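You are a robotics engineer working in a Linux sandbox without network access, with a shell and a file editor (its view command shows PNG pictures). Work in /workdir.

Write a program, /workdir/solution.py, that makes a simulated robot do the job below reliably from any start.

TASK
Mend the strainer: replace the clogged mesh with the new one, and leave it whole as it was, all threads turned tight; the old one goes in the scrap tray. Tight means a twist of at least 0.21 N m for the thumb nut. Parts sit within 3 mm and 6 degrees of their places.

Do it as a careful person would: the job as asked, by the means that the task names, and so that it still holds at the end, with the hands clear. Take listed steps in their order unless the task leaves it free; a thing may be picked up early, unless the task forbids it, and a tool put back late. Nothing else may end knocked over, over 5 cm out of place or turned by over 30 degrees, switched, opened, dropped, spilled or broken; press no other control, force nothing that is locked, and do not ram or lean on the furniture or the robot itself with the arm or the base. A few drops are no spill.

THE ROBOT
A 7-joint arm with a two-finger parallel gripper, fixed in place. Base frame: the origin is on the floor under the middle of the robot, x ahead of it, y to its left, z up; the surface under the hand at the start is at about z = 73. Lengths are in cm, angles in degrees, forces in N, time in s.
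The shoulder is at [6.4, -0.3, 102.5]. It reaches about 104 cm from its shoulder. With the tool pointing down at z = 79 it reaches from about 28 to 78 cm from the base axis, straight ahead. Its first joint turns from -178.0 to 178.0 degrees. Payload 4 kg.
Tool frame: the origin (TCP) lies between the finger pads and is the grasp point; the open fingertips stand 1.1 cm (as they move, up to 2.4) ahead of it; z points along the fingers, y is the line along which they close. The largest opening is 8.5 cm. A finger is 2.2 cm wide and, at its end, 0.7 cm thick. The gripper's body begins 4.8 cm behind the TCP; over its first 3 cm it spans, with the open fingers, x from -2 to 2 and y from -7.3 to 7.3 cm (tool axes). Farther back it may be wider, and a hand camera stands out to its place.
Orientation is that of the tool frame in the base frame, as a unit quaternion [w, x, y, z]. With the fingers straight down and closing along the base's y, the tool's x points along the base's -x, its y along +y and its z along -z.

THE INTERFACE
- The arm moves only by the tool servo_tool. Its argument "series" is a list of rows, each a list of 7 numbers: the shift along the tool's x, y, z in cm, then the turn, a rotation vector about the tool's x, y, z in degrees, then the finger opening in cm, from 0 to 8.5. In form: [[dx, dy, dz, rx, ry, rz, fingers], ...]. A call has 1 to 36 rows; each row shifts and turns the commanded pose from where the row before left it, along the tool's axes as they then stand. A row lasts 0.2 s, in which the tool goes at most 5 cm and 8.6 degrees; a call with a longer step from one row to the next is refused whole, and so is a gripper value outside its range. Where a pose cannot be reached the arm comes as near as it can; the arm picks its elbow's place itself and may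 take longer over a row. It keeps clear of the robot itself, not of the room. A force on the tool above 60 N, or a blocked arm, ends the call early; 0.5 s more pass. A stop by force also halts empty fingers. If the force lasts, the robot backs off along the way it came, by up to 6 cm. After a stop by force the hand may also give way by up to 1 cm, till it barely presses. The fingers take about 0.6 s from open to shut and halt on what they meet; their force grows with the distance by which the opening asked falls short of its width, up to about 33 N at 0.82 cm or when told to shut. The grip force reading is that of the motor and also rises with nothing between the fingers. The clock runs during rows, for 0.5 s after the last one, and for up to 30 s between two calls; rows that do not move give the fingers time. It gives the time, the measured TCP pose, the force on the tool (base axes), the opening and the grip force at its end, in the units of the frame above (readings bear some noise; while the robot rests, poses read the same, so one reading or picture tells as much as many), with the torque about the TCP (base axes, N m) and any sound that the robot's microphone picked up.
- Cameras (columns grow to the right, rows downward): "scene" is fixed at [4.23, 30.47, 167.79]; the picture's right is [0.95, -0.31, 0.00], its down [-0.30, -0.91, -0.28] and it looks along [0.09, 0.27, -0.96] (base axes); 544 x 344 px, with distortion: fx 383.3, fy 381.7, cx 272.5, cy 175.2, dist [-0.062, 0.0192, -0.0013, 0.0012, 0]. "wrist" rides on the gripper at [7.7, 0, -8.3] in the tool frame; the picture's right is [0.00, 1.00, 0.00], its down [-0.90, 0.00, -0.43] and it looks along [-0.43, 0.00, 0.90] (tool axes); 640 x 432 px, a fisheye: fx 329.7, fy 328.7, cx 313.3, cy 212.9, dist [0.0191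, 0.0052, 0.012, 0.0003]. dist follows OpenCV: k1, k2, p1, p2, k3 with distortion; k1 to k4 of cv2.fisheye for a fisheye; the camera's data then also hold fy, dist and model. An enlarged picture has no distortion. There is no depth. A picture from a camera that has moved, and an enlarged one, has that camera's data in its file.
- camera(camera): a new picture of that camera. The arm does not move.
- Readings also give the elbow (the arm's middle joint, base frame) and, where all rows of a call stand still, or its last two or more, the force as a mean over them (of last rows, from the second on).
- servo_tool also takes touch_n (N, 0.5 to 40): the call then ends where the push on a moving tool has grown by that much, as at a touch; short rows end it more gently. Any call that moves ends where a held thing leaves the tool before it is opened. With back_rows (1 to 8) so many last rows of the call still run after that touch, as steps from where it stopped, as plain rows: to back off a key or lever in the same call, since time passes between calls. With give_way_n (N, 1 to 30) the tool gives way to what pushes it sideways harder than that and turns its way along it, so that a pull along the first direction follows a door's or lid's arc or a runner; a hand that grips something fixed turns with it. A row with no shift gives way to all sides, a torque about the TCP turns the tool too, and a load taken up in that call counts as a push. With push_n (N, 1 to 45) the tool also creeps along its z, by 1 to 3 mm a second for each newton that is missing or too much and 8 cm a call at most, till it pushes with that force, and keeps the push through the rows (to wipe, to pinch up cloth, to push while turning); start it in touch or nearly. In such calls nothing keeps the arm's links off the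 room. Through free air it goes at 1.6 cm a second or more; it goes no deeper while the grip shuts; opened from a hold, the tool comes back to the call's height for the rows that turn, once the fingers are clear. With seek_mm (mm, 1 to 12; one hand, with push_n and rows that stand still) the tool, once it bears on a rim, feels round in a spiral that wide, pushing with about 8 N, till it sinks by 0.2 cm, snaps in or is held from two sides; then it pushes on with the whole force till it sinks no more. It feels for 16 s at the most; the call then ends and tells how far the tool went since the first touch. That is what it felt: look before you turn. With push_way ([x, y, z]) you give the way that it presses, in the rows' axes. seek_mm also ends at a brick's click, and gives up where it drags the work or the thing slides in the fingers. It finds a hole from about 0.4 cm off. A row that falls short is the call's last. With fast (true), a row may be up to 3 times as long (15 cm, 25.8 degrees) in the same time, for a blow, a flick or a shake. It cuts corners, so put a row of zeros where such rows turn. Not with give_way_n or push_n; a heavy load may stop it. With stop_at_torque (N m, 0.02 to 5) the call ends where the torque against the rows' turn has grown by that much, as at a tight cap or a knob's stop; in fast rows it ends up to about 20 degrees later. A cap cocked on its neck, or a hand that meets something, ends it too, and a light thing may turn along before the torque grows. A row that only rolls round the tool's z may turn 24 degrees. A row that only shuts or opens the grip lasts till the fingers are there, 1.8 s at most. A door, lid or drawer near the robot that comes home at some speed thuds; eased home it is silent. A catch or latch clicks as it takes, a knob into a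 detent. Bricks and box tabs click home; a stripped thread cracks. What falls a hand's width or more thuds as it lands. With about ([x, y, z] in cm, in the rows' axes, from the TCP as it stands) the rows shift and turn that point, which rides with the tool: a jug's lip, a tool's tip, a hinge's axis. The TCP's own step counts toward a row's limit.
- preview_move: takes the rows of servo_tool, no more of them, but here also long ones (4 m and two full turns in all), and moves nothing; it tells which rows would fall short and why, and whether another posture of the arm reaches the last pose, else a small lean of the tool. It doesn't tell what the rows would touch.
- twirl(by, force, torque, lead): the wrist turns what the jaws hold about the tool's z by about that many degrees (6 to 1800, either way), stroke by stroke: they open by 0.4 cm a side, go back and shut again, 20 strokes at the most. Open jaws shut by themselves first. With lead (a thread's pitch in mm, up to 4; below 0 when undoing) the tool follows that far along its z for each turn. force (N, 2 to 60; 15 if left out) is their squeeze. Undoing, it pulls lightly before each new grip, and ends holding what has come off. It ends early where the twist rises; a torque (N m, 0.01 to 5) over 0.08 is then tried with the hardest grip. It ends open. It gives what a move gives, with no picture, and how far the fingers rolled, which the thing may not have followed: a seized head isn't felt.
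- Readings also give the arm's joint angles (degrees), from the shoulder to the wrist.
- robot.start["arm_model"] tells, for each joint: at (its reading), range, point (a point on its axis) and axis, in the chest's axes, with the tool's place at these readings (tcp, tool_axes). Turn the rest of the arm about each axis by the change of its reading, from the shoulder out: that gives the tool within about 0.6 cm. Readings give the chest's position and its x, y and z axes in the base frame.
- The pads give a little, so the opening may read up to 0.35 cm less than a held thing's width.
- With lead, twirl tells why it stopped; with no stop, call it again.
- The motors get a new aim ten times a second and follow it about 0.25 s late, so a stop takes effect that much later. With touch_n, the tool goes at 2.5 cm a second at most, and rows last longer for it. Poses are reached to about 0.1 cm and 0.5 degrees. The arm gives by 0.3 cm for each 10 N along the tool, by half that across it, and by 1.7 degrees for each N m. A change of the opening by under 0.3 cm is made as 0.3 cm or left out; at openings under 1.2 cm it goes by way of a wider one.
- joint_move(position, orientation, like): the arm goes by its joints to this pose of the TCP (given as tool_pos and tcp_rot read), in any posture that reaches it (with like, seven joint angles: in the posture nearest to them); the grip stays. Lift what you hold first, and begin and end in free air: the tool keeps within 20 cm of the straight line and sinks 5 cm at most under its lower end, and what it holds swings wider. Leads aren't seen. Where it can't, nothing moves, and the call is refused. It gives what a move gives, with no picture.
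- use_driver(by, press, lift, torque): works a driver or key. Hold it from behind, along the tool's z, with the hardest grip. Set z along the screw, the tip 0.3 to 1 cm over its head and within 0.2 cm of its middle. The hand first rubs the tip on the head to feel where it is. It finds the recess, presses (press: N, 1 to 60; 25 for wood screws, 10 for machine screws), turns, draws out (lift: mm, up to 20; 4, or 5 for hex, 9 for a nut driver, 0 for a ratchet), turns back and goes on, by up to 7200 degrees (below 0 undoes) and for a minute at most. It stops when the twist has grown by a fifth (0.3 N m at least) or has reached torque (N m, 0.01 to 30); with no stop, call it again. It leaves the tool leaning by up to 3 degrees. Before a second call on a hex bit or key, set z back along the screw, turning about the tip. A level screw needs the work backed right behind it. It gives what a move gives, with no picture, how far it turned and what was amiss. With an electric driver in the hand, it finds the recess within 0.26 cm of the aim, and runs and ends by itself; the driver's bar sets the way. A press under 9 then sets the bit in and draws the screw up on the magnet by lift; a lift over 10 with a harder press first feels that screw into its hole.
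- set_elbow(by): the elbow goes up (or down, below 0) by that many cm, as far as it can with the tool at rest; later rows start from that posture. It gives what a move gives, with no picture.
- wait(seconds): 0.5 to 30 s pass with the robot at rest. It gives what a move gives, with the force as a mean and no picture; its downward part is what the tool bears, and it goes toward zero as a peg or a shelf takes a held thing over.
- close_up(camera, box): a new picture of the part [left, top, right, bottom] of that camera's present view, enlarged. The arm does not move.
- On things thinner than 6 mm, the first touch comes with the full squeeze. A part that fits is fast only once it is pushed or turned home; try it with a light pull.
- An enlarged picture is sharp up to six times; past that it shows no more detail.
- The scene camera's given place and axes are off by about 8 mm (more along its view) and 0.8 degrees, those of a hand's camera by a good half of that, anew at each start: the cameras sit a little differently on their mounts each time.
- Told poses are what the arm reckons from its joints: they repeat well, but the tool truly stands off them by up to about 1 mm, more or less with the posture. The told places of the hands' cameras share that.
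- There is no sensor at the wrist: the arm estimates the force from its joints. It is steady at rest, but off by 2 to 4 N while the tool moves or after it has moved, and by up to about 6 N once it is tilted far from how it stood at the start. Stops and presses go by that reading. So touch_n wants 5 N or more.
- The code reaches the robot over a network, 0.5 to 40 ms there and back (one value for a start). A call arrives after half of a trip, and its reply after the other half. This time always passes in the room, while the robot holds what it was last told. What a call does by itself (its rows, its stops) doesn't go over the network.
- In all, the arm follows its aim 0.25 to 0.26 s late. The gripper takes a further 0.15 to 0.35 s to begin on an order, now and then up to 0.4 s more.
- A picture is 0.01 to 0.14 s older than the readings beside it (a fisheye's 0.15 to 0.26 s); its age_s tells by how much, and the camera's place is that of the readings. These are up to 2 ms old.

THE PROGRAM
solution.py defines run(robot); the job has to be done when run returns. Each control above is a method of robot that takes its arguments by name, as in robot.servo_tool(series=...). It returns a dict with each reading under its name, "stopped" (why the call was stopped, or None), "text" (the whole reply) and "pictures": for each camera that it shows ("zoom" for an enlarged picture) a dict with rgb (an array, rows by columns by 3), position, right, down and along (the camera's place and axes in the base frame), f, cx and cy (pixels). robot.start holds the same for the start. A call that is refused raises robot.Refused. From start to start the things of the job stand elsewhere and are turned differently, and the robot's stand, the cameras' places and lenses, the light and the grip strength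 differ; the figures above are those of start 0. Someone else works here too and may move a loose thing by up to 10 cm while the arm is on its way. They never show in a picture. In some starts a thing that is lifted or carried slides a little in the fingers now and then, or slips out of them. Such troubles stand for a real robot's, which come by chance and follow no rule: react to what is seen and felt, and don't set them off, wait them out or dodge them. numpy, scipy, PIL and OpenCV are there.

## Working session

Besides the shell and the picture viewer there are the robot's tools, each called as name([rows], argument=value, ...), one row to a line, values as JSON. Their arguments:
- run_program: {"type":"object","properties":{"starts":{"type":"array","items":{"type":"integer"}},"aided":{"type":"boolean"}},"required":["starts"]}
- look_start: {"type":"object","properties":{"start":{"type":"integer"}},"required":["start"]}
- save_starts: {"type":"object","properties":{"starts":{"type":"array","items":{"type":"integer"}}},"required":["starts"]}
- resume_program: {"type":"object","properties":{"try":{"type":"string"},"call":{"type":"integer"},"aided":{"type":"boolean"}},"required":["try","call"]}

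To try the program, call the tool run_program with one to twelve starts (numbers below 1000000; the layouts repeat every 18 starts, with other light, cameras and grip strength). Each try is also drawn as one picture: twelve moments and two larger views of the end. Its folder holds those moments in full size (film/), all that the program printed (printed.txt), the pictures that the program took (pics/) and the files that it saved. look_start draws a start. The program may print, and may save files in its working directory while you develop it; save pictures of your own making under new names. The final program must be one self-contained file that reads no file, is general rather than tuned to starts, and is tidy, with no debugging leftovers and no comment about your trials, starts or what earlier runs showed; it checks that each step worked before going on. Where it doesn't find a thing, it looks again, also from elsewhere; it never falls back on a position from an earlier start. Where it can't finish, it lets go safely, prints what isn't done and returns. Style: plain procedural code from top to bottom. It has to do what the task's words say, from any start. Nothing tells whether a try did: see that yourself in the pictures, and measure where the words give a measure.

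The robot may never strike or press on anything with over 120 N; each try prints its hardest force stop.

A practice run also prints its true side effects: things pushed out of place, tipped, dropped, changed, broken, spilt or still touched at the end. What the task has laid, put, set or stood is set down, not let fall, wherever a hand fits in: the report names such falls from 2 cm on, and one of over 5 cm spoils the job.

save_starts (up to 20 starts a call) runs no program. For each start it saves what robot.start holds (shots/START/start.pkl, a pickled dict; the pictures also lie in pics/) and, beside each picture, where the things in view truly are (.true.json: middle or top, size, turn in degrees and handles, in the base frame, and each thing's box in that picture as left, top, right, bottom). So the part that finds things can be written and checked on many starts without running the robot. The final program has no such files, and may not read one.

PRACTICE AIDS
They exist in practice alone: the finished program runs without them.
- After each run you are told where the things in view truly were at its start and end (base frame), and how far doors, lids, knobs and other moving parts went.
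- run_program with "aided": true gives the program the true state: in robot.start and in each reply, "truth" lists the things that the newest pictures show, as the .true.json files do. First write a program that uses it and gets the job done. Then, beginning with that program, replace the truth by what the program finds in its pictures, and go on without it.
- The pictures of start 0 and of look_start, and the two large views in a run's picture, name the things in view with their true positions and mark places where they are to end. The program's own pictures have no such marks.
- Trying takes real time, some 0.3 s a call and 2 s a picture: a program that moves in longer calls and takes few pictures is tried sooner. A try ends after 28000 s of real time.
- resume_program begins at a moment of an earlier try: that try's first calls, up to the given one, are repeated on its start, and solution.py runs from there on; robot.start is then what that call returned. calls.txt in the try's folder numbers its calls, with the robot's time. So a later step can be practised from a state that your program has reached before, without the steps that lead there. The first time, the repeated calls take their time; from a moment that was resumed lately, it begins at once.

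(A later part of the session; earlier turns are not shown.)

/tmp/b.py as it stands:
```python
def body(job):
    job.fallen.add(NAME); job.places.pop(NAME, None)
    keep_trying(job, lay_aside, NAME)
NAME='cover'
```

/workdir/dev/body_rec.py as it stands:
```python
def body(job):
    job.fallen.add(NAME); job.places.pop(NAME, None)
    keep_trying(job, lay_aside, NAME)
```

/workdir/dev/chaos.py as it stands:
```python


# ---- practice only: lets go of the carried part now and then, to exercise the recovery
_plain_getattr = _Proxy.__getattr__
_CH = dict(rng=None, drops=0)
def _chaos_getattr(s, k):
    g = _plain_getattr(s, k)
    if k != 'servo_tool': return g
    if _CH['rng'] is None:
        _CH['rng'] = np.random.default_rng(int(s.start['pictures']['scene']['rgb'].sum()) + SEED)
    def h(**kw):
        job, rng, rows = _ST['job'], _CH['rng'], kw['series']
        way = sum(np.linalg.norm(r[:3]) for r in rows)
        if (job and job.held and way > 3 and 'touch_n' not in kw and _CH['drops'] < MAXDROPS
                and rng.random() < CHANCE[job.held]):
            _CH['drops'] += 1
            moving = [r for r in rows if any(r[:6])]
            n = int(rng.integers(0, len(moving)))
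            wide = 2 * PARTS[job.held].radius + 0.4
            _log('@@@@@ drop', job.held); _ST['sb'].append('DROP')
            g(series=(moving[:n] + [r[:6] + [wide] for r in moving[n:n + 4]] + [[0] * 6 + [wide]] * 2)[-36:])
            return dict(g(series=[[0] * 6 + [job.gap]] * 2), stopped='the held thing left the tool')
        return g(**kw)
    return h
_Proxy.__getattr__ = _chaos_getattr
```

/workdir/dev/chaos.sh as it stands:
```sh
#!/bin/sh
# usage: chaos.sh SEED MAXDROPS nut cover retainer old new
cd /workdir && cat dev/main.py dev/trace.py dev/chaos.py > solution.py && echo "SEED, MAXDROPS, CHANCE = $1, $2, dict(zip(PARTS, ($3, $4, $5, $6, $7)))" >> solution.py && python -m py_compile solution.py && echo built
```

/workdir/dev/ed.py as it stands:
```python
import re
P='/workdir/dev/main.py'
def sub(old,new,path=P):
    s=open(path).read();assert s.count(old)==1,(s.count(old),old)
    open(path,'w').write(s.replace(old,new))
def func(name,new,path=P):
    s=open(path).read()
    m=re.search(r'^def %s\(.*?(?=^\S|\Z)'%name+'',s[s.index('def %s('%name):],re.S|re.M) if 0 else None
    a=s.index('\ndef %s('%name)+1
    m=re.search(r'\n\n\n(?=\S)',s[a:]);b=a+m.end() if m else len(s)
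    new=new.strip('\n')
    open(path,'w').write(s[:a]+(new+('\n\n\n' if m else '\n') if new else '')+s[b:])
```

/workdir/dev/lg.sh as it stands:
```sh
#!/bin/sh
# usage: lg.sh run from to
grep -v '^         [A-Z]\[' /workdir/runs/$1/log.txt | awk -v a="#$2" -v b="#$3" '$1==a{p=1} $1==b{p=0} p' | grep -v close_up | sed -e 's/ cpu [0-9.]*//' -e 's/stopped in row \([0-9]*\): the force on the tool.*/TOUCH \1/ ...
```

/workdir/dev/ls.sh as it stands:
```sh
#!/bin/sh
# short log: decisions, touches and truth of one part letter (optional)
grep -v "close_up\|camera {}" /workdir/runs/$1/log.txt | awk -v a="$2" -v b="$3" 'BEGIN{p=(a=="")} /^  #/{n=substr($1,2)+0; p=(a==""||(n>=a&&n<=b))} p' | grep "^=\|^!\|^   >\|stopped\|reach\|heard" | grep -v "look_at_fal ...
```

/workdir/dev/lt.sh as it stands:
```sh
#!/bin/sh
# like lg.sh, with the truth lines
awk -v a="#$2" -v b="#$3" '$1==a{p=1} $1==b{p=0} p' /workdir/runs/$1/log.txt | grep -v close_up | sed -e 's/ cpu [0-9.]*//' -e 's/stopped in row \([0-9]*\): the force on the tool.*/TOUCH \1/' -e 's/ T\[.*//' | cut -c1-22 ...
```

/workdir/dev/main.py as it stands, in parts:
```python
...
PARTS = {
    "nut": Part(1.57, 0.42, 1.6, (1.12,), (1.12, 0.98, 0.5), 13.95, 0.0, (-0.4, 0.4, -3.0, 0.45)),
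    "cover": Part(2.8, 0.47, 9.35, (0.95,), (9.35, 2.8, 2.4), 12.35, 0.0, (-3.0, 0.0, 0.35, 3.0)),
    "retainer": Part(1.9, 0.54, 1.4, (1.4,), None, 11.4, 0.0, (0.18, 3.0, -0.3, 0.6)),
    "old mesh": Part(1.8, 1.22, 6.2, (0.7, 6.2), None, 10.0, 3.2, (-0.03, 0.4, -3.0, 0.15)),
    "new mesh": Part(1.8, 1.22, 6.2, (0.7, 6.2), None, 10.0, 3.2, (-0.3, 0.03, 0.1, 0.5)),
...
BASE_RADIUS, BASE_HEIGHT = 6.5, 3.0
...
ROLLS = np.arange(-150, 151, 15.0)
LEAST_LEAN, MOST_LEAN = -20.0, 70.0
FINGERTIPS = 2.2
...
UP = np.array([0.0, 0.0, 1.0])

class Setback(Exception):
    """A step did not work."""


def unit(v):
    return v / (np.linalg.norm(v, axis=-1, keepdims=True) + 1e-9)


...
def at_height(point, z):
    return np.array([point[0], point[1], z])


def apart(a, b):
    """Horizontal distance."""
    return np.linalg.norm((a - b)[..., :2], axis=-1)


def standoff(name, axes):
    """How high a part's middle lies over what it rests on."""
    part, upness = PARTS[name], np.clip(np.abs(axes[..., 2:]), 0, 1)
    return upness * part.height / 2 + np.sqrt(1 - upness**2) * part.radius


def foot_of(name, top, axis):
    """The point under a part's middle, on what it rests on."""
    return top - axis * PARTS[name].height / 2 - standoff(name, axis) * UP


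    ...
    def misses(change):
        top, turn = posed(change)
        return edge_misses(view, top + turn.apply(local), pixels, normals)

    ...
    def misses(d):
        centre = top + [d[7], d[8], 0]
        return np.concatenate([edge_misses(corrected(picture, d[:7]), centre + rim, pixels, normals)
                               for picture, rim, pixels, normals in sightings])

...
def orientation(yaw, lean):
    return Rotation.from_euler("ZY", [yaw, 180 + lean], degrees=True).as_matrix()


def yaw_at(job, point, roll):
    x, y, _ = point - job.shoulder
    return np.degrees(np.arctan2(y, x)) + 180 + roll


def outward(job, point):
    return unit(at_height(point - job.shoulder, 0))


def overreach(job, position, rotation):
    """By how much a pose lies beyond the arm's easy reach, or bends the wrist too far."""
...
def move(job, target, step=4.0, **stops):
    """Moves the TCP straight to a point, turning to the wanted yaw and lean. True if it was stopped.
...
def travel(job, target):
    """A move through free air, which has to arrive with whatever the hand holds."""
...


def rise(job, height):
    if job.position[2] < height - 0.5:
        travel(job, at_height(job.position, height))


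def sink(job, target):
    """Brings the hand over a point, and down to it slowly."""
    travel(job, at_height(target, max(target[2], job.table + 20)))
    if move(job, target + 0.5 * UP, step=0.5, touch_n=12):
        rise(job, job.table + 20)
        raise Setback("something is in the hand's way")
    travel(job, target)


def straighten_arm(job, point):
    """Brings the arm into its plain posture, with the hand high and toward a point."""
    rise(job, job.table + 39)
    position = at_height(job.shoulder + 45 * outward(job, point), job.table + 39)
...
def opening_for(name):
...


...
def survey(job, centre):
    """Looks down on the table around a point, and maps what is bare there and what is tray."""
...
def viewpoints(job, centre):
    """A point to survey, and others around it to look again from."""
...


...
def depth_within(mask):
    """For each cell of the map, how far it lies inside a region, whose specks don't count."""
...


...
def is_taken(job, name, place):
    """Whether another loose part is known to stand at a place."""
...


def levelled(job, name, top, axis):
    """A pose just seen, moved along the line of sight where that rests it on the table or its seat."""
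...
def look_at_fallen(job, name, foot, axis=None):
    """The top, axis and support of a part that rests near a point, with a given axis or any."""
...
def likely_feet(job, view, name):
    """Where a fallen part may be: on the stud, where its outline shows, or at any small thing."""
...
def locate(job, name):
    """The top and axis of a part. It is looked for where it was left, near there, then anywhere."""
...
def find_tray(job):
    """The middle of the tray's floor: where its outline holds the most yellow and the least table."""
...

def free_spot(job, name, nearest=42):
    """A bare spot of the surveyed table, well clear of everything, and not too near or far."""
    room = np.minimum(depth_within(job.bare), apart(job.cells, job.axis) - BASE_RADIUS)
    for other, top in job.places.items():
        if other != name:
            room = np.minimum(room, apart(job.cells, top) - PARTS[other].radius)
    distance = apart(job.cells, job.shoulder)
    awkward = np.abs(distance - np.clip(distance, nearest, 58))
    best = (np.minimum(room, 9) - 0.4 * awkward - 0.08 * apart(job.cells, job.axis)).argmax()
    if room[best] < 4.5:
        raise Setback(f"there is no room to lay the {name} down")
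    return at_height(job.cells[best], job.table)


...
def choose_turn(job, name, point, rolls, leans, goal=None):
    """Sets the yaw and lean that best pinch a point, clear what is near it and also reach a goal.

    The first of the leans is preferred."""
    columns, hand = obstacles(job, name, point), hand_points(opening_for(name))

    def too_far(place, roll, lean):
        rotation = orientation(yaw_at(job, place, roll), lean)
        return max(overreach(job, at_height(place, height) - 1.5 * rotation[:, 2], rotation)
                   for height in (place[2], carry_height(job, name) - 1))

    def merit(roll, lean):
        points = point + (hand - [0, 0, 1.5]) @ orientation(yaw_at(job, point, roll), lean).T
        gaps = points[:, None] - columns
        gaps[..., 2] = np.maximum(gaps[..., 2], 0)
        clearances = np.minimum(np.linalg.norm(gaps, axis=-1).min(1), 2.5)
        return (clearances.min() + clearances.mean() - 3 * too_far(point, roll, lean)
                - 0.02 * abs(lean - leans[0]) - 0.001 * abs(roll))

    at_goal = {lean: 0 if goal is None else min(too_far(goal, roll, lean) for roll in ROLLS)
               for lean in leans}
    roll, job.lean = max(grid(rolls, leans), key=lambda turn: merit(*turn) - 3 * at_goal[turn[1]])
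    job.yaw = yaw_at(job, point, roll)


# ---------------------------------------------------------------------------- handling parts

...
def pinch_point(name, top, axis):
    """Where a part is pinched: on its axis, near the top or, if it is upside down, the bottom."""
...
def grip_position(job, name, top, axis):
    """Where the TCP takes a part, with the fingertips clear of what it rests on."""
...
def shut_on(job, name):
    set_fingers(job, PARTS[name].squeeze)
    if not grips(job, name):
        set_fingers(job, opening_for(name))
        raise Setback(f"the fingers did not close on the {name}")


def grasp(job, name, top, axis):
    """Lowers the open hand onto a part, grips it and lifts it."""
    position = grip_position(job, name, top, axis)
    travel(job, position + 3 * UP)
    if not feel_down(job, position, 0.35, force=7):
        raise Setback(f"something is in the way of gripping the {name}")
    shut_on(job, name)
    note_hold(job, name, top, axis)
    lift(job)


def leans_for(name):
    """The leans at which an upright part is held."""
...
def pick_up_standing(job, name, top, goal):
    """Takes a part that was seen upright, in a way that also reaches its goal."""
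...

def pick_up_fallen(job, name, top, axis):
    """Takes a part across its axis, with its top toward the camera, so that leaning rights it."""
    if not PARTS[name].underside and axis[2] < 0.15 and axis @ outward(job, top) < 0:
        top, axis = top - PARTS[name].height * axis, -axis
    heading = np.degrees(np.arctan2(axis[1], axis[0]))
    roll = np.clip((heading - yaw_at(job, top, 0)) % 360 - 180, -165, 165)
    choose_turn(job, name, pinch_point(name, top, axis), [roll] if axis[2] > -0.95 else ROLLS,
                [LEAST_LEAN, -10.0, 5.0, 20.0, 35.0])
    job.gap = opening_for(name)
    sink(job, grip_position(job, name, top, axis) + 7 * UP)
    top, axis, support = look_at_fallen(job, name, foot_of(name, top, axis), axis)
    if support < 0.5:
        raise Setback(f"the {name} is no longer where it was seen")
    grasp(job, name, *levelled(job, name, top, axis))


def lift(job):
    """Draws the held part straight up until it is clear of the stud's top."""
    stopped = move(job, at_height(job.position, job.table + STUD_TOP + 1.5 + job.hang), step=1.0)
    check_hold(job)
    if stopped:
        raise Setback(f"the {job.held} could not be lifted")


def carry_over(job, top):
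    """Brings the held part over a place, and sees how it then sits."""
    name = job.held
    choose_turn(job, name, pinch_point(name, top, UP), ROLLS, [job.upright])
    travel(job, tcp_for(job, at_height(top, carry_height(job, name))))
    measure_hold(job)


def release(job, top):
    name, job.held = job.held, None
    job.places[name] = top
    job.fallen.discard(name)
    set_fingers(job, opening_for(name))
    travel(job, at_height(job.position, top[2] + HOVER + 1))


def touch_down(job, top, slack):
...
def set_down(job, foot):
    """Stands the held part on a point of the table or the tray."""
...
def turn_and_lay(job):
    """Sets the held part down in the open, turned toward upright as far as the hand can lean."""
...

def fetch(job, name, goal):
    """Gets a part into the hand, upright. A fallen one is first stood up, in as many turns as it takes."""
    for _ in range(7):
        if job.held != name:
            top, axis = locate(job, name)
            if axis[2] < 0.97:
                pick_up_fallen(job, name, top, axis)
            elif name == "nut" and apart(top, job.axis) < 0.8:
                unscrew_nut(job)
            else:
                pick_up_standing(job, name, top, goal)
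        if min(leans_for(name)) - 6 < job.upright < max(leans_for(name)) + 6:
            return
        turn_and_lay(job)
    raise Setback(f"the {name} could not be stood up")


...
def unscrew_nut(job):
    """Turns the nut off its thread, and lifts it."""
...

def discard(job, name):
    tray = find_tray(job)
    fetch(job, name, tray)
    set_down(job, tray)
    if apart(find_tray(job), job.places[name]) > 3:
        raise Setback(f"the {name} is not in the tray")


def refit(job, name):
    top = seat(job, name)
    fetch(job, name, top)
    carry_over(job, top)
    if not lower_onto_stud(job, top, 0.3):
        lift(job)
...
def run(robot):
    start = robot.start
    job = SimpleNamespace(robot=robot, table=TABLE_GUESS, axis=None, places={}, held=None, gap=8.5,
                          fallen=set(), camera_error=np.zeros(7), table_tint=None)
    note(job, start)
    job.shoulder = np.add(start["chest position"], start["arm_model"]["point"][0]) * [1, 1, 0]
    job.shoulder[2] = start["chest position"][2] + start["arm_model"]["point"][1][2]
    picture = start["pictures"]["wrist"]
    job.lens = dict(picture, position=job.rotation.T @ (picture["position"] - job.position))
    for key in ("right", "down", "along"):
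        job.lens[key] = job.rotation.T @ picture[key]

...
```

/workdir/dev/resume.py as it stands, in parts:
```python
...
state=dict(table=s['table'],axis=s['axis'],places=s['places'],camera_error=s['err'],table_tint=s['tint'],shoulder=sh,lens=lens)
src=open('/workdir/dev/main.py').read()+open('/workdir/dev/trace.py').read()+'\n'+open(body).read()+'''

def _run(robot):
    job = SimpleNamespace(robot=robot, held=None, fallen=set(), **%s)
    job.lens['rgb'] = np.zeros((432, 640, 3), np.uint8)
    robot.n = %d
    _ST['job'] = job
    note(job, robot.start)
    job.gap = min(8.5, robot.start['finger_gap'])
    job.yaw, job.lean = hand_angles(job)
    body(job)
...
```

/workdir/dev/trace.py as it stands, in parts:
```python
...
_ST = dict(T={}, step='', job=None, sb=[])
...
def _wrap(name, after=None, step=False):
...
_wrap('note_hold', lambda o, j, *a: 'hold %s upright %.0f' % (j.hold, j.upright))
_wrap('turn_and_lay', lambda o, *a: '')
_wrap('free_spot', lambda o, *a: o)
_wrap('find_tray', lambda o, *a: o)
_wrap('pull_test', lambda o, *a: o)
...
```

```bash
cd /workdir/dev; cp main.py main_v2.py; python - <<'EOF'
from ed import *
sub('''class Setback(Exception):
    """A step did not work."""
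''','''class Setback(Exception):
    """A step did not work."""


class Blocked(Setback):
    """The hand could not get at a part."""
''')
func('rise','''def rise(job, height):
    """Raises the hand to a height, drawing it in where the arm's reach demands that."""
    if job.position[2] < height - 0.5:
        above, rotation = at_height(job.position, height), orientation(job.yaw, job.lean)
        targets = above - np.arange(30)[:, None] * outward(job, above)
        travel(job, min(targets, key=lambda target: overreach(job, target, rotation)))
''')
func('sink','''def sink(job, target):
    """Brings the hand over a point and slowly down to it; to a fallen part, slowly all the way."""
    above = at_height(target, max(target[2], job.table + 20))
    if not job.fallen:
        travel(job, above)
    for waypoint in [above] * bool(job.fallen) + [target + 0.5 * UP]:
        start = job.position
        if move(job, waypoint, step=0.5, touch_n=12):
            move(job, start, step=1.5)
            raise Blocked("something is in the hand's way")
    travel(job, target)
''')
func('search','''def confirm(job, name, foot):
    """The top and axis of a find, if a look from either side bears it out."""
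    side = np.cross(UP, outward(job, foot))
    for shift in np.copysign(15, side @ (job.axis - foot)) * np.array([1, -1]):
        survey(job, foot + shift * side)
        top, axis, support = look_at_fallen(job, name, foot)
        if support > (0.58 if np.linalg.norm(foot_of(name, top, axis) - foot) < 1.3 else 0.68):
            return levelled(job, name, top, axis)
    return None


def search(job, name):
    """Looks all over the table for a part in any pose. Doubtful finds wait until the last look."""
    finds, refuted, centres = [], [], viewpoints(job, job.axis)
    for centre in centres:
        view = survey(job, centre)
        for foot in likely_feet(job, view, name):
            if not is_taken(job, name, foot):
                top, axis, support = look_at_fallen(job, name, foot)
                foot = foot_of(name, top, axis)
                doubt = 0.006 * max(apart(foot, job.axis) - 25, 0)
                doubt += 0.08 * sum(apart(foot, miss) < 2 for miss in job.misses)
                if support > 0.6 and foot[2] > job.table - 1.2 and not is_taken(job, name, foot):
                    finds.append((support - doubt, foot))
        for merit, foot in sorted(finds, key=lambda find: -find[0]):
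            if (merit > 0.72 or centre is centres[-1]) and all(apart(foot, refuted_foot) > 2
                                                              for refuted_foot in refuted):
                pose = confirm(job, name, foot)
                if pose:
                    return pose
                refuted.append(foot)
    raise Setback(f"the {name} was not found")
''')
func('free_spot','''def awkwardness(job, nearest):
    """For each cell of the map, by how much it is too near or too far to work at."""
    distance = apart(job.cells, job.shoulder)
    return np.abs(distance - np.clip(distance, nearest, 58))


def free_spot(job, name, nearest=45):
    """A bare spot of the surveyed table, well clear of everything, and not too near or far."""
    room = np.minimum(depth_within(job.bare), apart(job.cells, job.axis) - BASE_RADIUS)
    for other, top in job.places.items():
        if other != name:
            room = np.minimum(room, apart(job.cells, top) - PARTS[other].radius)
    best = (np.minimum(room, 9) - 0.4 * awkwardness(job, nearest)
            - 0.08 * apart(job.cells, job.axis)).argmax()
    if room[best] < 4.5:
        raise Setback(f"there is no room to lay the {name} down")
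    return at_height(job.cells[best], job.table)
''')
sub('''    The first of the leans is preferred."""''','''    The first of the leans is preferred. Returns the choice's merit."""''')
sub('''    job.yaw = yaw_at(job, point, roll)

''','''    job.yaw = yaw_at(job, point, roll)
    return merit(roll, job.lean)

''')
sub('''raise Setback(f"the fingers did not close on the {name}")''','''raise Blocked(f"the fingers did not close on the {name}")''')
sub('''raise Setback(f"something is in the way of gripping the {name}")''','''raise Blocked(f"something is in the way of gripping the {name}")''')
func('pick_up_fallen','''def pick_up_fallen(job, name, top, axis):
    """Takes a part across its axis, with its top toward the camera, so that leaning rights it."""
    def aim(pose):
        heading = np.degrees(np.arctan2(pose[1][1], pose[1][0]))
        roll = np.clip((heading - yaw_at(job, pose[0], 0)) % 360 - 180, -165, 165)
        return choose_turn(job, name, pinch_point(name, *pose), [roll] if axis[2] > -0.95 else ROLLS,
                           [LEAST_LEAN, -10.0, 5.0, 20.0, 35.0])

    if not PARTS[name].underside and axis[2] < 0.15:
        top, axis = max((top, axis), (top - PARTS[name].height * axis, -axis), key=aim)
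    aim((top, axis))
    job.gap = opening_for(name)
    sink(job, grip_position(job, name, top, axis) + 7 * UP)
    top, axis, support = look_at_fallen(job, name, foot_of(name, top, axis), axis)
    if support < 0.5:
        raise Setback(f"the {name} is no longer where it was seen")
    grasp(job, name, *levelled(job, name, top, axis))


def drag_clear(job, name, top, axis):
    """Draws a part that can't be gripped where it lies toward the open, under the shut fingers."""
    foot = foot_of(name, top, axis)
    survey(job, foot)
    distance = apart(job.cells, foot)
    ground = max(job.bare, job.yellow, key=lambda cells: cells[distance < 6].sum())
    room = np.where(distance < 9, depth_within(ground) - 0.2 * awkwardness(job, 45), -np.inf)
    way = at_height(job.cells[room.argmax()] - foot, 0)
    crest = foot + 2 * standoff(name, axis) * UP
    crest -= (1 - abs(axis[2])) * PARTS[name].radius * unit(way)
    choose_turn(job, name, crest + UP, ROLLS, [0.0, -15.0, 15.0, 30.0, 45.0])
    job.gap = 0.0
    position = crest - FINGERTIPS * orientation(job.yaw, job.lean)[:, 2]
    sink(job, position + 2 * UP)
    if move(job, position - 1.5 * UP, step=0.12, touch_n=7):
        move(job, job.position + 0.75 * way, step=0.3, push_n=7,
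             push_way=(job.rotation.T @ -UP).tolist())
    travel(job, job.position + 4 * UP)


def pick_up(job, name, goal):
    """Finds a part and takes it as it lies. A fallen one that can't be got at is dragged clear."""
    top, axis = locate(job, name)
    job.misses.append(foot_of(name, top, axis))
    try:
        if axis[2] < 0.97:
            pick_up_fallen(job, name, top, axis)
        elif name == "nut" and apart(top, job.axis) < 0.8:
            unscrew_nut(job)
        else:
            pick_up_standing(job, name, top, goal)
    except Blocked:
        if name in job.fallen and apart(foot_of(name, top, axis), job.axis) > 1.5:
            drag_clear(job, name, top, axis)
        raise
    job.misses.clear()
''')
func('fetch','''def fetch(job, name, goal):
    """Gets a part into the hand, upright. A fallen one is first stood up, turn by turn."""
    for _ in range(7):
        if job.held != name:
            pick_up(job, name, goal)
        if min(leans_for(name)) - 6 < job.upright < max(leans_for(name)) + 6:
            return
        turn_and_lay(job)
    raise Setback(f"the {name} could not be stood up")
''')
sub("fallen=set(), camera_error","fallen=set(), misses=[], camera_error")
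sub("held=None, fallen=set(), **","held=None, fallen=set(), misses=[], **",'/workdir/dev/resume.py')
sub("_wrap('turn_and_lay', lambda o, *a: '')\n","_wrap('turn_and_lay', lambda o, *a: '')\n_wrap('drag_clear', lambda o, *a: _ST['sb'].append('dragged') or '')\n",'/workdir/dev/trace.py')
EOF
cd /workdir; (echo 'NAME="new mesh"'; cat dev/body_rec.py) > dev/b.py; python dev/resume.py 020_start45 200 dev/b.py; cat dev/t_any.py
```

```text
built 192 refit new mesh ['nut', 'cover', 'retainer', 'old mesh']
import sys;sys.path.insert(0,'dev')
from view import *
import main as M, time
from main import *
def V(s):
    v=corrected(s['pic'],s['err']);v['table tint']=s['tint'];return v
def draw(v,name,top,axis,col=(0,255,0),im=None):
    im=v['rgb'].copy() if im is None else im
    p,t,seen=outline(name,top[None],axis[None],v['eye'],120)
    for q in project(v,p[seen]): cv2.circle(im,(int(round(q[0])),int(round(q[1]))),1,col,-1)
    return im
```

resume_program(try="020_start45", call=200, aided=true)

```text
start 45: the program ran to its end; ended at 831 s after 158 calls; force stops 0; side effects: none; picture: runs/021_start45/film.png
truly, at the start (base frame, cm): new mesh middle [12.7, -62.7, 76.1], turned -162.0 degrees; strainer cover middle [28.3, -59.5, 80.7], turned -135.0 degrees; thumb nut middle [28.3, -59.5, 86.1], turned -135.0 degrees; clogged mesh middle [28.3, -59.5, 79.9], turned -135.0 degrees; scrap top [16.4, -76.5, 73.4], turned -131.0 degrees
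truly, at the end (base frame, cm): new mesh middle [1.5, -57.4, 76.1], turned -65.0 degrees; mesh retainer middle [38.4, -47.6, 73.7], turned -122.0 degrees; strainer cover middle [15.8, -50.9, 77.7], turned -146.0 degrees; thumb nut middle [28.4, -43.9, 73.8], turned 123.0 degrees; clogged mesh middle [16.5, -76.6, 76.5], turned -148.0 degrees; scrap top [16.4, -76.5, 73.4], turned -131.0 degrees; scrap tray middle [16.4, -76.5, 74.1], turned -131.0 degrees; leaflet middle [36.9, -84.7, 86.3], turned -134.0 degrees
calls 358 dragged; something is in the hand's way #293
```

```bash
cd /workdir; dev/ls.sh 021_start45 | grep -v "likely_feet" | cut -c1-170; dev/lt.sh 021_start45 280 296 | sed -e 's/N\[.*M\[/M[/' | cut -c1-170
```

```text
===== lay_aside new mesh
   > look_at_fallen new mesh foot [ 28.14 -58.62  79.26] axis [-0.  0.  1.] sup 0.77
   > look_at_fallen new mesh foot [ 28.11 -58.59  80.27] axis [0.01 0.   1.  ] sup 0.66
   > look_at_fallen new mesh foot [ 28.15 -58.61  79.26] axis [0. 0. 1.] sup 0.78
   > look_at_fallen new mesh foot [ 27.09 -60.48  74.61] axis [-0.71  0.7  -0.02] sup 0.54
   > look_at_fallen new mesh foot [ 27.56 -60.32  78.  ] axis [0.69 0.72 0.05] sup 0.54
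   > look_at_fallen new mesh foot [ 48.51 -25.73  75.52] axis [-0.02 -0.01  1.  ] sup 0.50
   > look_at_fallen new mesh foot [ 52.53 -25.4   75.56] axis [-0.15 -0.27  0.95] sup 0.70
   > look_at_fallen new mesh foot [ 52.49 -25.4   75.63] axis [-0.14 -0.28  0.95] sup 0.71
   > look_at_fallen new mesh foot [ 25.43 -58.45  78.48] axis [-0.49  0.02  0.87] sup 0.54
   > look_at_fallen new mesh foot [ 29.59 -58.32  76.15] axis [ 0.71 -0.7   0.02] sup 0.59
   > look_at_fallen new mesh foot [ 28.57 -59.83  79.36] axis [0. 0. 1.] sup 0.61
   > look_at_fallen new mesh foot [ 29.67 -58.25  75.07] axis [ 0.71 -0.7   0.01] sup 0.61
   > look_at_fallen new mesh foot [ 69.23 -54.62  72.46] axis [ 0.85 -0.53  0.01] sup 0.79
   > look_at_fallen new mesh foot [ 54.   -22.67  75.97] axis [-0.    0.01  1.  ] sup 0.65
   > look_at_fallen new mesh foot [ 26.13 -60.02  79.7 ] axis [ 0.48 -0.45  0.76] sup 0.50
   > look_at_fallen new mesh foot [ 69.19 -54.9   72.36] axis [ 0.85 -0.53  0.02] sup 0.85
   > choose_turn new mesh roll 9 lean 35
   > choose_turn new mesh roll -165 lean -20
   > choose_turn new mesh roll 9 lean 35
  #282 servo {'touch_n': 12, 'n': 20} t 648.2 [69.66, -55.31, 92.52] F [1.6, 0.0, -0.2] tz 0.03 gap 6.04 0.0 q7 22.2 TOUCH 5
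   > choose_turn new mesh roll 15 lean 30
  #291 servo {'touch_n': 7, 'n': 29} t 679.2 [69.49, -54.84, 79.04] F [0.7, 0.2, 1.9] tz 0.15 gap 0.0 28.2 q7 30.8 TOUCH 20
   > drag_clear 
!!!!! setback something is in the hand's way
===== lay_aside new mesh
   > look_at_fallen new mesh foot [ 28.11 -58.61  79.22] axis [-0.  0.  1.] sup 0.77
   > look_at_fallen new mesh foot [ 28.24 -59.1   79.05] axis [-0.04  0.17  0.98] sup 0.78
   > look_at_fallen new mesh foot [ 28.23 -59.09  79.06] axis [-0.04  0.17  0.98] sup 0.78
   > look_at_fallen new mesh foot [ 63.09 -52.79  72.2 ] axis [ 0.84 -0.54  0.02] sup 0.89
   > look_at_fallen new mesh foot [ 62.82 -52.97  72.39] axis [ 0.84 -0.54  0.02] sup 0.89
   > choose_turn new mesh roll 10 lean 20
   > choose_turn new mesh roll -165 lean -20
   > choose_turn new mesh roll -165 lean -20
  #308 servo {'touch_n': 12, 'n': 36} t 711.8 [49.72, -49.78, 103.07] F [0.7, 0.8, 0.5] tz 0.21 gap 6.04 0.1 q7 -73.7  {'out of reach, approached as far as the arm can': 
   > look_at_fallen new mesh foot [ 62.8  -53.1   72.77] axis [-0.84  0.54 -0.  ] sup 0.84
   > note_hold hold [1.42 0.   0.86] upright 70
   > free_spot [ 42.41 -37.3   73.01]
   > choose_turn new mesh roll 30 lean 70
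  #319 servo {'touch_n': 6.5, 'n': 36} t 754.3 [41.27, -36.99, 78.19] F [0.1, 0.6, 1.0] tz 0.09 gap 3.44 18.1 q7 31.7 TOUCH 36
   > turn_and_lay 
   > look_at_fallen new mesh foot [ 28.13 -58.62  79.24] axis [-0.  0.  1.] sup 0.77
   > look_at_fallen new mesh foot [ 28.09 -58.59  80.29] axis [0.01 0.01 1.  ] sup 0.67
   > look_at_fallen new mesh foot [ 28.24 -59.1   79.1 ] axis [-0.04  0.17  0.99] sup 0.79
   > look_at_fallen new mesh foot [ 42.25 -37.47  73.34] axis [-0.    0.02  1.  ] sup 0.77
   > look_at_fallen new mesh foot [ 30.54 -57.44  81.01] axis [0.24 0.11 0.97] sup 0.62
   > look_at_fallen new mesh foot [ 27.63 -60.34  77.89] axis [-0.69 -0.72 -0.05] sup 0.53
   > look_at_fallen new mesh foot [ 42.64 -37.15  72.59] axis [-0.03 -0.02  1.  ] sup 0.75
   > choose_turn new mesh roll 15 lean 0
   > fit_part new mesh top [ 42.54 -37.33  79.09] axis [ 0. -0.  1.] sup 0.93 col 1.00 err [-0.06 -0.03 -0.11]
   > note_hold hold [-0.03 -0.   -0.29] upright 0
   > free_spot [  1.47 -57.4   73.01]
   > choose_turn new mesh roll 0 lean 0
   > fit_part new mesh top [  1.56 -57.49  93.94] axis [ 0.01 -0.    1.  ] sup 0.80 col 1.00 err [ 0.06  0.01 -0.16]
   > measure_hold hold [-0.11  0.   -0.15] lean 0.1
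   > fit_part new mesh top [  1.53 -57.25  83.05] axis [-0.01 -0.03  1.  ] sup 0.83 col 1.00 err [ 0.03  0.05 -0.25]
   > measure_hold hold [-0.17 -0.02 -0.06] lean 0.1
  #355 servo {'touch_n': 6.5, 'n': 5} t 828.7 [1.57, -57.49, 78.9] F [1.0, -0.3, 0.0] tz 0.16 gap 3.56 19.3 q7 8.6 TOUCH 5
   > fit_part new mesh top [  1.57 -57.37  79.03] axis [ 0. -0.  1.] sup 0.87 col 1.00 err [ 0.07  0.03 -0.17]
  #280 servo {'touch_n': 12, 'n': 36} t 640.3 [57.85, -51.43, 101.17] F [0.3, 0.3, -0.4] tz 0.13 gap 6.04 0.0 q7 13.8  
  #281 servo {'touch_n': 12, 'n': 30} t 646.8 [69.58, -55.33, 93.03] F [0.0, 1.2, -0.5] tz 0.03 gap 6.04 0.0 q7 21.5  
  #282 servo {'touch_n': 12, 'n': 20} t 648.2 [69.66, -55.31, 92.52] F [1.6, 0.0, -0.2] tz 0.03 gap 6.04 0.0 q7 22.2 TOUCH 5
  #283 servo {'n': 3} t 649.3 [69.48, -55.32, 92.99] F [2.6, 1.1, -0.8] tz -0.05 gap 6.04 0.0 q7 21.8  
  #284 servo {'n': 6} t 651.0 [61.97, -48.81, 97.04] F [0.4, 1.1, -0.1] tz 0.11 gap 8.52 0.0 q7 3.6  
  #285 servo {'n': 7} t 653.0 [51.26, -39.47, 111.02] F [0.8, -1.0, -0.3] tz 0.13 gap 8.52 0.1 q7 6.7  
  #286 camera {}
   > choose_turn new mesh roll 15 lean 30
  #287 servo {'touch_n': 12, 'n': 36} t 661.4 [62.27, -48.59, 100.25] F [1.4, 1.1, -0.6] tz -0.01 gap 0.0 27.3 q7 17.8  
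  #288 servo {'touch_n': 12, 'n': 24} t 666.8 [69.54, -54.73, 92.92] F [-0.2, 1.4, -0.8] tz 0.05 gap 0.0 27.4 q7 24.4  
  #289 servo {'touch_n': 12, 'n': 24} t 672.8 [69.82, -54.85, 81.25] F [1.1, 1.3, 0.0] tz -0.01 gap 0.0 27.8 q7 30.0  
  #290 servo {'n': 3} t 674.7 [69.55, -54.81, 80.56] F [1.1, 0.6, 0.3] tz 0.09 gap 0.0 27.3 q7 30.3  
  #291 servo {'touch_n': 7, 'n': 29} t 679.2 [69.49, -54.84, 79.04] F [0.7, 0.2, 1.9] tz 0.15 gap 0.0 28.2 q7 30.8 TOUCH 20
         M[69.0,-54.9,74.7]/-122.0/90
  #292 servo {'push_n': 7, 'push_way': [-0.5030334297152138, -0.0015757037676916719, 0.8642655180826007], 'n': 23} t 684.3 [63.4, -53.11, 79.01] F [4.8, -0.1, 8.7] tz -0.
         M[63.0,-53.2,74.7]/-123.0/90
  #293 servo {'n': 4} t 685.6 [63.14, -52.98, 82.11] F [0.6, 0.5, -0.2] tz 0.07 gap 0.0 28.0 q7 36.9  
         M[62.7,-53.1,74.7]/-123.0/90
   > drag_clear 
!!!!! setback something is in the hand's way
===== lay_aside new mesh
  #294 servo {'n': 5} t 687.1 [63.15, -52.92, 92.09] F [2.3, 0.7, 0.3] tz -0.03 gap 0.0 28.1 q7 32.0  
  #295 servo {'n': 10} t 689.6 [59.41, -49.6, 96.93] F [1.0, 0.1, -0.5] tz 0.07 gap 8.52 0.1 q7 -22.6  
```

```bash
cd /workdir/dev; python - <<'EOF'
from ed import *
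sub('''def search(job, name):''','''def doubt(job, foot):
    """What speaks against a find: it is far off, has nothing under it, or was tried in vain."""
    levels = [job.table + (BASE_HEIGHT + 1) * (apart(foot, job.axis) < BASE_RADIUS)]
    levels += [top[2] for name, top in job.places.items()
               if apart(top, foot) < PARTS[name].radius + 1]
    return (0.006 * max(apart(foot, job.axis) - 25, 0) + 0.15 * (foot[2] > max(levels) + 1.5)
            + 0.08 * sum(apart(foot, miss) < 2 for miss in job.misses))


def search(job, name):''')
func('search','''def search(job, name):
    """Looks all over the table for a part in any pose. Doubtful finds wait until the last look."""
    finds, refuted, centres = [], [], viewpoints(job, job.axis)
    for centre in centres:
        view = survey(job, centre)
        for foot in likely_feet(job, view, name):
            if not is_taken(job, name, foot):
                top, axis, support = look_at_fallen(job, name, foot)
                foot = foot_of(name, top, axis)
                if support > 0.6 and foot[2] > job.table - 1.2 and not is_taken(job, name, foot):
                    finds.append((support - doubt(job, foot), foot))
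        least = 0.4 if centre is centres[-1] else 0.72
        for merit, foot in sorted(finds, key=lambda find: -find[0]):
            if merit > least and all(apart(foot, other) > 2 for other in refuted):
                pose = confirm(job, name, foot)
                if pose:
                    return pose
                refuted.append(foot)
    raise Setback(f"the {name} was not found")
''')
func('discard','''def discard(job, name):
    tray = find_tray(job)
    if name in job.fallen and not job.held:
        top, axis = locate(job, name)
        if apart(foot_of(name, top, axis), tray) < 5 and not 0.1 < abs(axis[2]) < 0.97:
            job.places[name] = foot_of(name, top, axis) + 2 * standoff(name, axis) * UP
            job.fallen.discard(name)
            return
    fetch(job, name, tray)
    set_down(job, tray)
    if apart(find_tray(job), job.places[name]) > 3:
        raise Setback(f"the {name} is not in the tray")
''')
EOF
./chaos.sh 2 3 0.06 0.12 0.06 0.25 0.3
```

```text
built
```

run_program(starts=[48,49,50,51,52,53,54,55,56,57,58,59], aided=true)

```text
start 48: the program ran to its end; ended at 1443 s after 550 calls; force stops 0; side effects: none; picture: runs/022_start48/film.png
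truly, at the start (base frame, cm): new mesh middle [64.2, 11.4, 76.1], turned -15.0 degrees; mesh retainer middle [67.1, -7.0, 83.7], turned -90.0 degrees; strainer cover middle [67.1, -7.0, 80.7], turned -90.0 degrees; thumb nut middle [67.1, -7.0, 86.1], turned -90.0 degrees; clogged mesh middle [67.1, -7.0, 79.9], turned -90.0 degrees; scrap top [69.6, -20.1, 73.4], turned -95.0 degrees; valve ball middle [59.6, 37.0, 74.3], turned -90.0 degrees; neck seal middle [62.6, 29.5, 73.6], turned -90.0 degrees; ball rest middle [59.6, 37.0, 73.4], turned 90.0 degrees
truly, at the end (base frame, cm): new mesh middle [67.1, -6.9, 79.9], turned 11.0 degrees; strainer cover middle [67.1, -7.0, 80.7], turned 82.0 degrees; thumb nut middle [67.1, -7.0, 86.1], turned 55.0 degrees; clogged mesh middle [69.9, -20.4, 76.5], turned -101.0 degrees; scrap top [69.6, -20.1, 73.4], turned -95.0 degrees; scrap tray middle [69.6, -20.1, 74.1], turned -95.0 degrees; leaflet middle [91.9, -17.4, 86.3], turned -88.0 degrees; neck seal middle [62.6, 29.5, 73.6], turned -90.0 degrees
The strainer is mended.
calls 550 DROP; heard thud #85; the cover slipped out of the fingers #87; heard thud #137; the cover slipped out of the fingers #138; DROP; the cover slipped out of the fingers #197; DROP; heard thud #218; the cover slipped out of the fingers #220; heard thud #243; the cover slipped out of the fingers #244; the new mesh is no longer where it was seen #358; heard thud #373; the new mesh slipped out of the fingers #374; twist 0.47

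start 49: the program ran to its end; ended at 1579 s after 629 calls; force stops 0; side effects: none; picture: runs/022_start49/film.png
truly, at the start (base frame, cm): new mesh middle [71.5, -7.0, 76.1], turned -18.0 degrees; strainer cover middle [62.1, -12.0, 80.7], turned -90.0 degrees; thumb nut middle [62.1, -12.0, 86.1], turned -90.0 degrees; clogged mesh middle [62.1, -12.0, 79.9], turned -90.0 degrees; scrap top [65.7, -25.1, 73.4], turned -65.0 degrees; scrap tray middle [65.7, -25.1, 74.1], turned -65.0 degrees; neck seal middle [57.6, 24.5, 73.6], turned -90.0 degrees
truly, at the end (base frame, cm): new mesh middle [62.2, -12.0, 79.9], turned -67.0 degrees; strainer cover middle [62.1, -12.0, 80.7], turned -91.0 degrees; thumb nut middle [62.1, -12.0, 86.1], turned -112.0 degrees; clogged mesh middle [66.1, -25.2, 76.5], turned -92.0 degrees; scrap top [65.7, -25.2, 73.4], turned -65.0 degrees; scrap tray middle [65.7, -25.2, 74.1], turned -65.0 degrees; leaflet middle [88.7, -13.1, 86.3], turned -97.0 degrees; neck seal middle [57.6, 24.5, 73.6], turned -90.0 degrees
The strainer is mended.
calls 629 the nut slipped out of the fingers #64; the nut slipped out of the fingers #89; heard thud #113; the nut slipped out of the fingers #114; DROP; the retainer slipped out of the fingers #242; DROP; the old mesh slipped out of the fingers #291; DROP; the new mesh slipped out of the fingers #319; the nut slipped out of the fingers #480; the nut slipped out of the fingers #503; twist 0.61

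start 50: the program ran to its end; ended at 931 s after 317 calls; force stops 0; side effects: none; picture: runs/022_start50/film.png
truly, at the start (base frame, cm): new mesh middle [16.6, -45.1, 76.1], turned -84.0 degrees; strainer cover middle [28.4, -59.5, 80.7], turned -135.0 degrees; thumb nut middle [28.4, -59.5, 86.1], turned -135.0 degrees; clogged mesh middle [28.4, -59.5, 79.9], turned -135.0 degrees; scrap top [19.1, -76.6, 73.4], turned -146.0 degrees
truly, at the end (base frame, cm): new mesh middle [28.4, -59.5, 79.9], turned -91.0 degrees; strainer cover middle [28.3, -59.4, 80.7], turned -132.0 degrees; thumb nut middle [28.4, -59.5, 86.1], turned -126.0 degrees; clogged mesh middle [18.6, -76.8, 76.5], turned -150.0 degrees; scrap top [19.1, -76.6, 73.4], turned -146.0 degrees; scrap tray middle [19.1, -76.6, 74.1], turned -146.0 degrees; leaflet middle [45.0, -81.6, 86.3], turned -129.0 degrees; neck seal middle [51.0, -30.5, 73.6], turned -135.0 degrees
The strainer is mended.
calls 317 DROP; the old mesh slipped out of the fingers #133; heard thud #185; the retainer slipped out of the fingers #186; DROP; heard thud #207; the retainer slipped out of the fingers #209; twist 0.56

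start 51: the program ran to its end; ended at 1404 s after 537 calls; force stops 0; side effects: os old was dropped, not set down; picture: runs/022_start51/film.png
truly, at the start (base frame, cm): new mesh middle [46.7, 7.2, 76.1], turned -46.0 degrees; strainer cover middle [62.1, -7.0, 80.7], turned -90.0 degrees; thumb nut middle [62.1, -7.0, 86.1], turned -90.0 degrees; clogged mesh middle [62.1, -7.0, 79.9], turned -90.0 degrees; scrap top [56.8, -24.0, 73.4], turned -60.0 degrees
truly, at the end (base frame, cm): new mesh middle [62.1, -7.0, 79.9], turned 27.0 degrees; strainer cover middle [62.1, -6.9, 80.7], turned 114.0 degrees; thumb nut middle [62.1, -7.0, 86.1], turned 71.0 degrees; clogged mesh middle [56.7, -24.1, 76.5], turned -161.0 degrees; scrap top [56.8, -24.0, 73.4], turned -60.0 degrees; leaflet middle [87.4, -9.5, 86.3], turned -103.0 degrees; scrap tray middle [56.8, -24.0, 74.1], turned -60.0 degrees; neck seal middle [57.6, 29.5, 73.6], turned -90.0 degrees
The strainer is mended.
calls 537 DROP; the cover slipped out of the fingers #86; DROP; heard thud #136; the cover slipped out of the fingers #138; the cover is no longer where it was seen #211; DROP; heard thud #291; the old mesh slipped out of the fingers #293; twist 0.55

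start 52: the program ran to its end; ended at 942 s after 344 calls; force stops 0; side effects: none; picture: runs/022_start52/film.png
truly, at the start (base frame, cm): new mesh middle [64.3, 4.2, 76.1], turned 120.0 degrees; strainer cover middle [57.1, -7.0, 80.7], turned -90.0 degrees; thumb nut middle [57.1, -7.0, 86.1], turned -90.0 degrees; clogged mesh middle [57.1, -7.0, 79.9], turned -90.0 degrees; scrap top [60.0, -21.2, 73.4], turned -114.0 degrees
truly, at the end (base frame, cm): new mesh middle [57.1, -7.0, 79.9], turned 164.0 degrees; strainer cover middle [57.2, -6.9, 80.7], turned -89.0 degrees; thumb nut middle [57.1, -7.0, 86.1], turned 107.0 degrees; clogged mesh middle [60.1, -21.3, 76.5], turned -103.0 degrees; scrap top [60.1, -21.2, 73.4], turned -114.0 degrees; scrap tray middle [60.1, -21.2, 74.1], turned -114.0 degrees; leaflet middle [83.2, -15.3, 86.3], turned -84.0 degrees; neck seal middle [52.6, 29.5, 73.6], turned -90.0 degrees
The strainer is mended.
calls 344 DROP; the new mesh slipped out of the fingers #153; twist 0.43

start 53: the program ran to its end; ended at 1263 s after 481 calls; force stops 0; side effects: os old was dropped, not set down; picture: runs/022_start53/film.png
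truly, at the start (base frame, cm): new mesh middle [34.0, 56.4, 76.1], turned 27.0 degrees; strainer cover middle [52.4, 42.5, 80.7], turned -45.0 degrees; thumb nut middle [52.4, 42.5, 86.1], turned -45.0 degrees; clogged mesh middle [52.4, 42.5, 79.9], turned -45.0 degrees; scrap top [56.5, 27.3, 73.4], turned -59.0 degrees; scrap tray middle [56.5, 27.3, 74.1], turned -59.0 degrees; neck seal middle [23.4, 65.1, 73.6], turned -45.0 degrees
truly, at the end (base frame, cm): 
The strainer is mended.
calls 481 heard thud #62; the nut slipped out of the fingers #63; DROP; heard thud #245; the old mesh slipped out of the fingers #247; DROP; heard thud #274; the new mesh slipped out of the fingers #276; twist 0.55

start 54: the program ran to its end; ended at 1326 s after 490 calls; force stops 0; side effects: none; picture: runs/022_start54/film.png
truly, at the start (base frame, cm): new mesh middle [0.7, 54.4, 76.1], turned -81.0 degrees; mesh retainer middle [7.0, 62.1, 83.7], turned 0.0 degrees; strainer cover middle [7.0, 62.1, 80.7], turned 0.0 degrees; thumb nut middle [7.0, 62.1, 86.1], turned 0.0 degrees; clogged mesh middle [7.0, 62.1, 79.9], turned 0.0 degrees; scrap top [25.0, 58.4, 73.4], turned 28.0 degrees; scrap tray middle [25.0, 58.4, 74.1], turned 28.0 degrees
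truly, at the end (base frame, cm): new mesh middle [7.1, 62.2, 79.9], turned 137.0 degrees; strainer cover middle [7.0, 62.1, 80.7], turned -46.0 degrees; thumb nut middle [7.0, 62.1, 86.1], turned 133.0 degrees; clogged mesh middle [25.1, 58.6, 76.5], turned -18.0 degrees; scrap top [25.0, 58.4, 73.4], turned 28.0 degrees; scrap tray middle [25.0, 58.4, 74.1], turned 28.0 degrees; leaflet middle [17.7, 87.7, 86.3], turned -9.0 degrees; neck seal middle [-30.5, 56.6, 73.6], turned 6.0 degrees
The strainer is mended.
calls 488 DROP; heard thud #82; the cover slipped out of the fingers #84; dragged; something is in the way of gripping the cover #148; DROP; the cover slipped out of the fingers #231; DROP; heard thud, thud #267; the cover slipped out of the fingers #269; twist 0.42

start 55: the program ran to its end; ended at 874 s after 295 calls; force stops 0; side effects: os old was dropped, not set down; picture: runs/022_start55/film.png
truly, at the start (base frame, cm): new mesh middle [52.6, 59.8, 76.1], turned 152.0 degrees; mesh retainer middle [52.4, 42.5, 83.7], turned -45.0 degrees; strainer cover middle [52.4, 42.5, 80.7], turned -45.0 degrees; thumb nut middle [52.4, 42.5, 86.1], turned -45.0 degrees; clogged mesh middle [52.4, 42.5, 79.9], turned -45.0 degrees; scrap top [54.8, 26.2, 73.4], turned -58.0 degrees; scrap tray middle [54.8, 26.2, 74.1], turned -58.0 degrees
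truly, at the end (base frame, cm): new mesh middle [52.4, 42.4, 79.9], turned 123.0 degrees; strainer cover middle [52.4, 42.5, 80.7], turned -43.0 degrees; thumb nut middle [52.4, 42.5, 86.1], turned 91.0 degrees; clogged mesh middle [54.9, 26.1, 76.5], turned -58.0 degrees; scrap top [54.8, 26.2, 73.4], turned -58.0 degrees; scrap tray middle [54.8, 26.2, 74.1], turned -58.0 degrees; leaflet middle [67.1, 67.4, 86.3], turned -43.0 degrees; neck seal middle [23.4, 65.1, 73.6], turned -45.0 degrees
The strainer is mended.
calls 295 DROP; the cover slipped out of the fingers #84; DROP; the old mesh slipped out of the fingers #157; the new mesh is no longer where it was seen #180; twist 0.59

start 56: the program ran to its end; ended at 1282 s after 466 calls; force stops 0; side effects: none; picture: runs/022_start56/film.png
truly, at the start (base frame, cm): new mesh middle [45.3, -3.4, 76.1], turned -23.0 degrees; strainer cover middle [57.1, -12.0, 80.7], turned -90.0 degrees; thumb nut middle [57.1, -12.0, 86.1], turned -90.0 degrees; clogged mesh middle [57.1, -12.0, 79.9], turned -90.0 degrees; scrap top [53.2, -26.4, 73.4], turned -70.0 degrees
truly, at the end (base frame, cm): new mesh middle [57.1, -12.0, 79.9], turned -45.0 degrees; strainer cover middle [57.2, -12.0, 80.7], turned -90.0 degrees; thumb nut middle [57.1, -12.0, 86.1], turned 59.0 degrees; clogged mesh middle [53.6, -26.8, 76.5], turned -106.0 degrees; scrap top [53.2, -26.4, 73.4], turned -70.0 degrees; scrap tray middle [53.2, -26.4, 74.1], turned -70.0 degrees; leaflet middle [85.5, -16.4, 86.3], turned -94.0 degrees; neck seal middle [52.6, 24.5, 73.6], turned -90.0 degrees
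The strainer is mended.
calls 466 DROP; heard thud #59; the nut slipped out of the fingers #61; heard thud #121; the nut slipped out of the fingers #122; the nut slipped out of the fingers #152; DROP; heard thud #336; the new mesh slipped out of the fingers #338; twist 0.50

start 57: the program ran to its end; ended at 917 s after 312 calls; force stops 0; side effects: os old was dropped, not set down; picture: runs/022_start57/film.png
truly, at the start (base frame, cm): new mesh middle [44.2, -2.0, 76.1], turned -126.0 degrees; strainer cover middle [62.1, -12.0, 80.7], turned -90.0 degrees; thumb nut middle [62.1, -12.0, 86.1], turned -90.0 degrees; clogged mesh middle [62.1, -12.0, 79.9], turned -90.0 degrees; scrap top [56.4, -32.0, 73.4], turned -119.0 degrees; scrap tray middle [56.4, -32.0, 74.1], turned -119.0 degrees
truly, at the end (base frame, cm): new mesh middle [62.1, -12.0, 79.9], turned -120.0 degrees; strainer cover middle [62.1, -12.0, 80.7], turned -89.0 degrees; thumb nut middle [62.1, -12.0, 86.1], turned 69.0 degrees; clogged mesh middle [56.6, -32.5, 76.5], turned -102.0 degrees; scrap top [56.4, -32.0, 73.4], turned -119.0 degrees; leaflet middle [85.8, -11.2, 86.3], turned -79.0 degrees; scrap tray middle [56.4, -32.0, 74.1], turned -119.0 degrees; neck seal middle [57.6, 24.5, 73.6], turned -90.0 degrees
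The strainer is mended.
calls 312 DROP; the cover slipped out of the fingers #84; DROP; heard thud #132; the retainer slipped out of the fingers #134; DROP; heard thud #181; the old mesh slipped out of the fingers #183; twist 0.49

start 58: the program ran to its end; ended at 1382 s after 580 calls; force stops 0; side effects: dp head was pushed out of place; picture: runs/022_start58/film.png
truly, at the start (base frame, cm): new mesh middle [38.8, 48.7, 76.1], turned 16.0 degrees; strainer cover middle [52.4, 42.5, 80.7], turned -45.0 degrees; thumb nut middle [52.4, 42.5, 86.1], turned -45.0 degrees; clogged mesh middle [52.4, 42.5, 79.9], turned -45.0 degrees; scrap top [62.3, 24.4, 73.4], turned -78.0 degrees
truly, at the end (base frame, cm): new mesh middle [52.4, 42.6, 79.9], turned -58.0 degrees; strainer cover middle [52.4, 42.5, 80.7], turned -46.0 degrees; thumb nut middle [52.4, 42.5, 86.1], turned 93.0 degrees; clogged mesh middle [62.7, 24.2, 76.5], turned -110.0 degrees; scrap top [62.4, 24.4, 73.4], turned -78.0 degrees; leaflet middle [68.5, 57.8, 86.3], turned -40.0 degrees; scrap tray middle [62.4, 24.4, 74.1], turned -78.0 degrees; neck seal middle [23.4, 65.1, 73.6], turned -45.0 degrees
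The strainer is mended.
calls 580 DROP; heard thud #81; the cover slipped out of the fingers #83; DROP; heard thud #150; the old mesh slipped out of the fingers #152; DROP; heard thud #290; the old mesh slipped out of the fingers #292; twist 0.49

start 59: the program ran to its end; ended at 1313 s after 559 calls; force stops 0; side effects: none; picture: runs/022_start59/film.png
truly, at the start (base frame, cm): new mesh middle [68.3, -15.7, 76.1], turned 34.0 degrees; strainer cover middle [62.1, -7.0, 80.7], turned -90.0 degrees; thumb nut middle [62.1, -7.0, 86.1], turned -90.0 degrees; clogged mesh middle [62.1, -7.0, 79.9], turned -90.0 degrees; scrap top [63.6, -30.6, 73.4], turned -93.0 degrees; scrap tray middle [63.6, -30.6, 74.1], turned -93.0 degrees; leaflet middle [86.8, -16.3, 86.3], turned -97.0 degrees
truly, at the end (base frame, cm): new mesh middle [62.1, -7.0, 79.9], turned -112.0 degrees; strainer cover middle [62.1, -7.0, 80.7], turned -90.0 degrees; thumb nut middle [62.1, -7.0, 86.1], turned 76.0 degrees; clogged mesh middle [63.9, -30.8, 76.5], turned -111.0 degrees; scrap top [63.7, -30.7, 73.4], turned -93.0 degrees; leaflet middle [86.8, -16.3, 86.3], turned -97.0 degrees; scrap tray middle [63.7, -30.7, 74.1], turned -93.0 degrees; neck seal middle [57.6, 29.5, 73.6], turned -90.0 degrees
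The strainer is mended.
calls 559 DROP; the new mesh slipped out of the fingers #154; DROP; heard thud #239; the new mesh slipped out of the fingers #241; DROP; heard thud #355; the new mesh slipped out of the fingers #357; the new mesh slipped out of the fingers #411; twist 0.47
```

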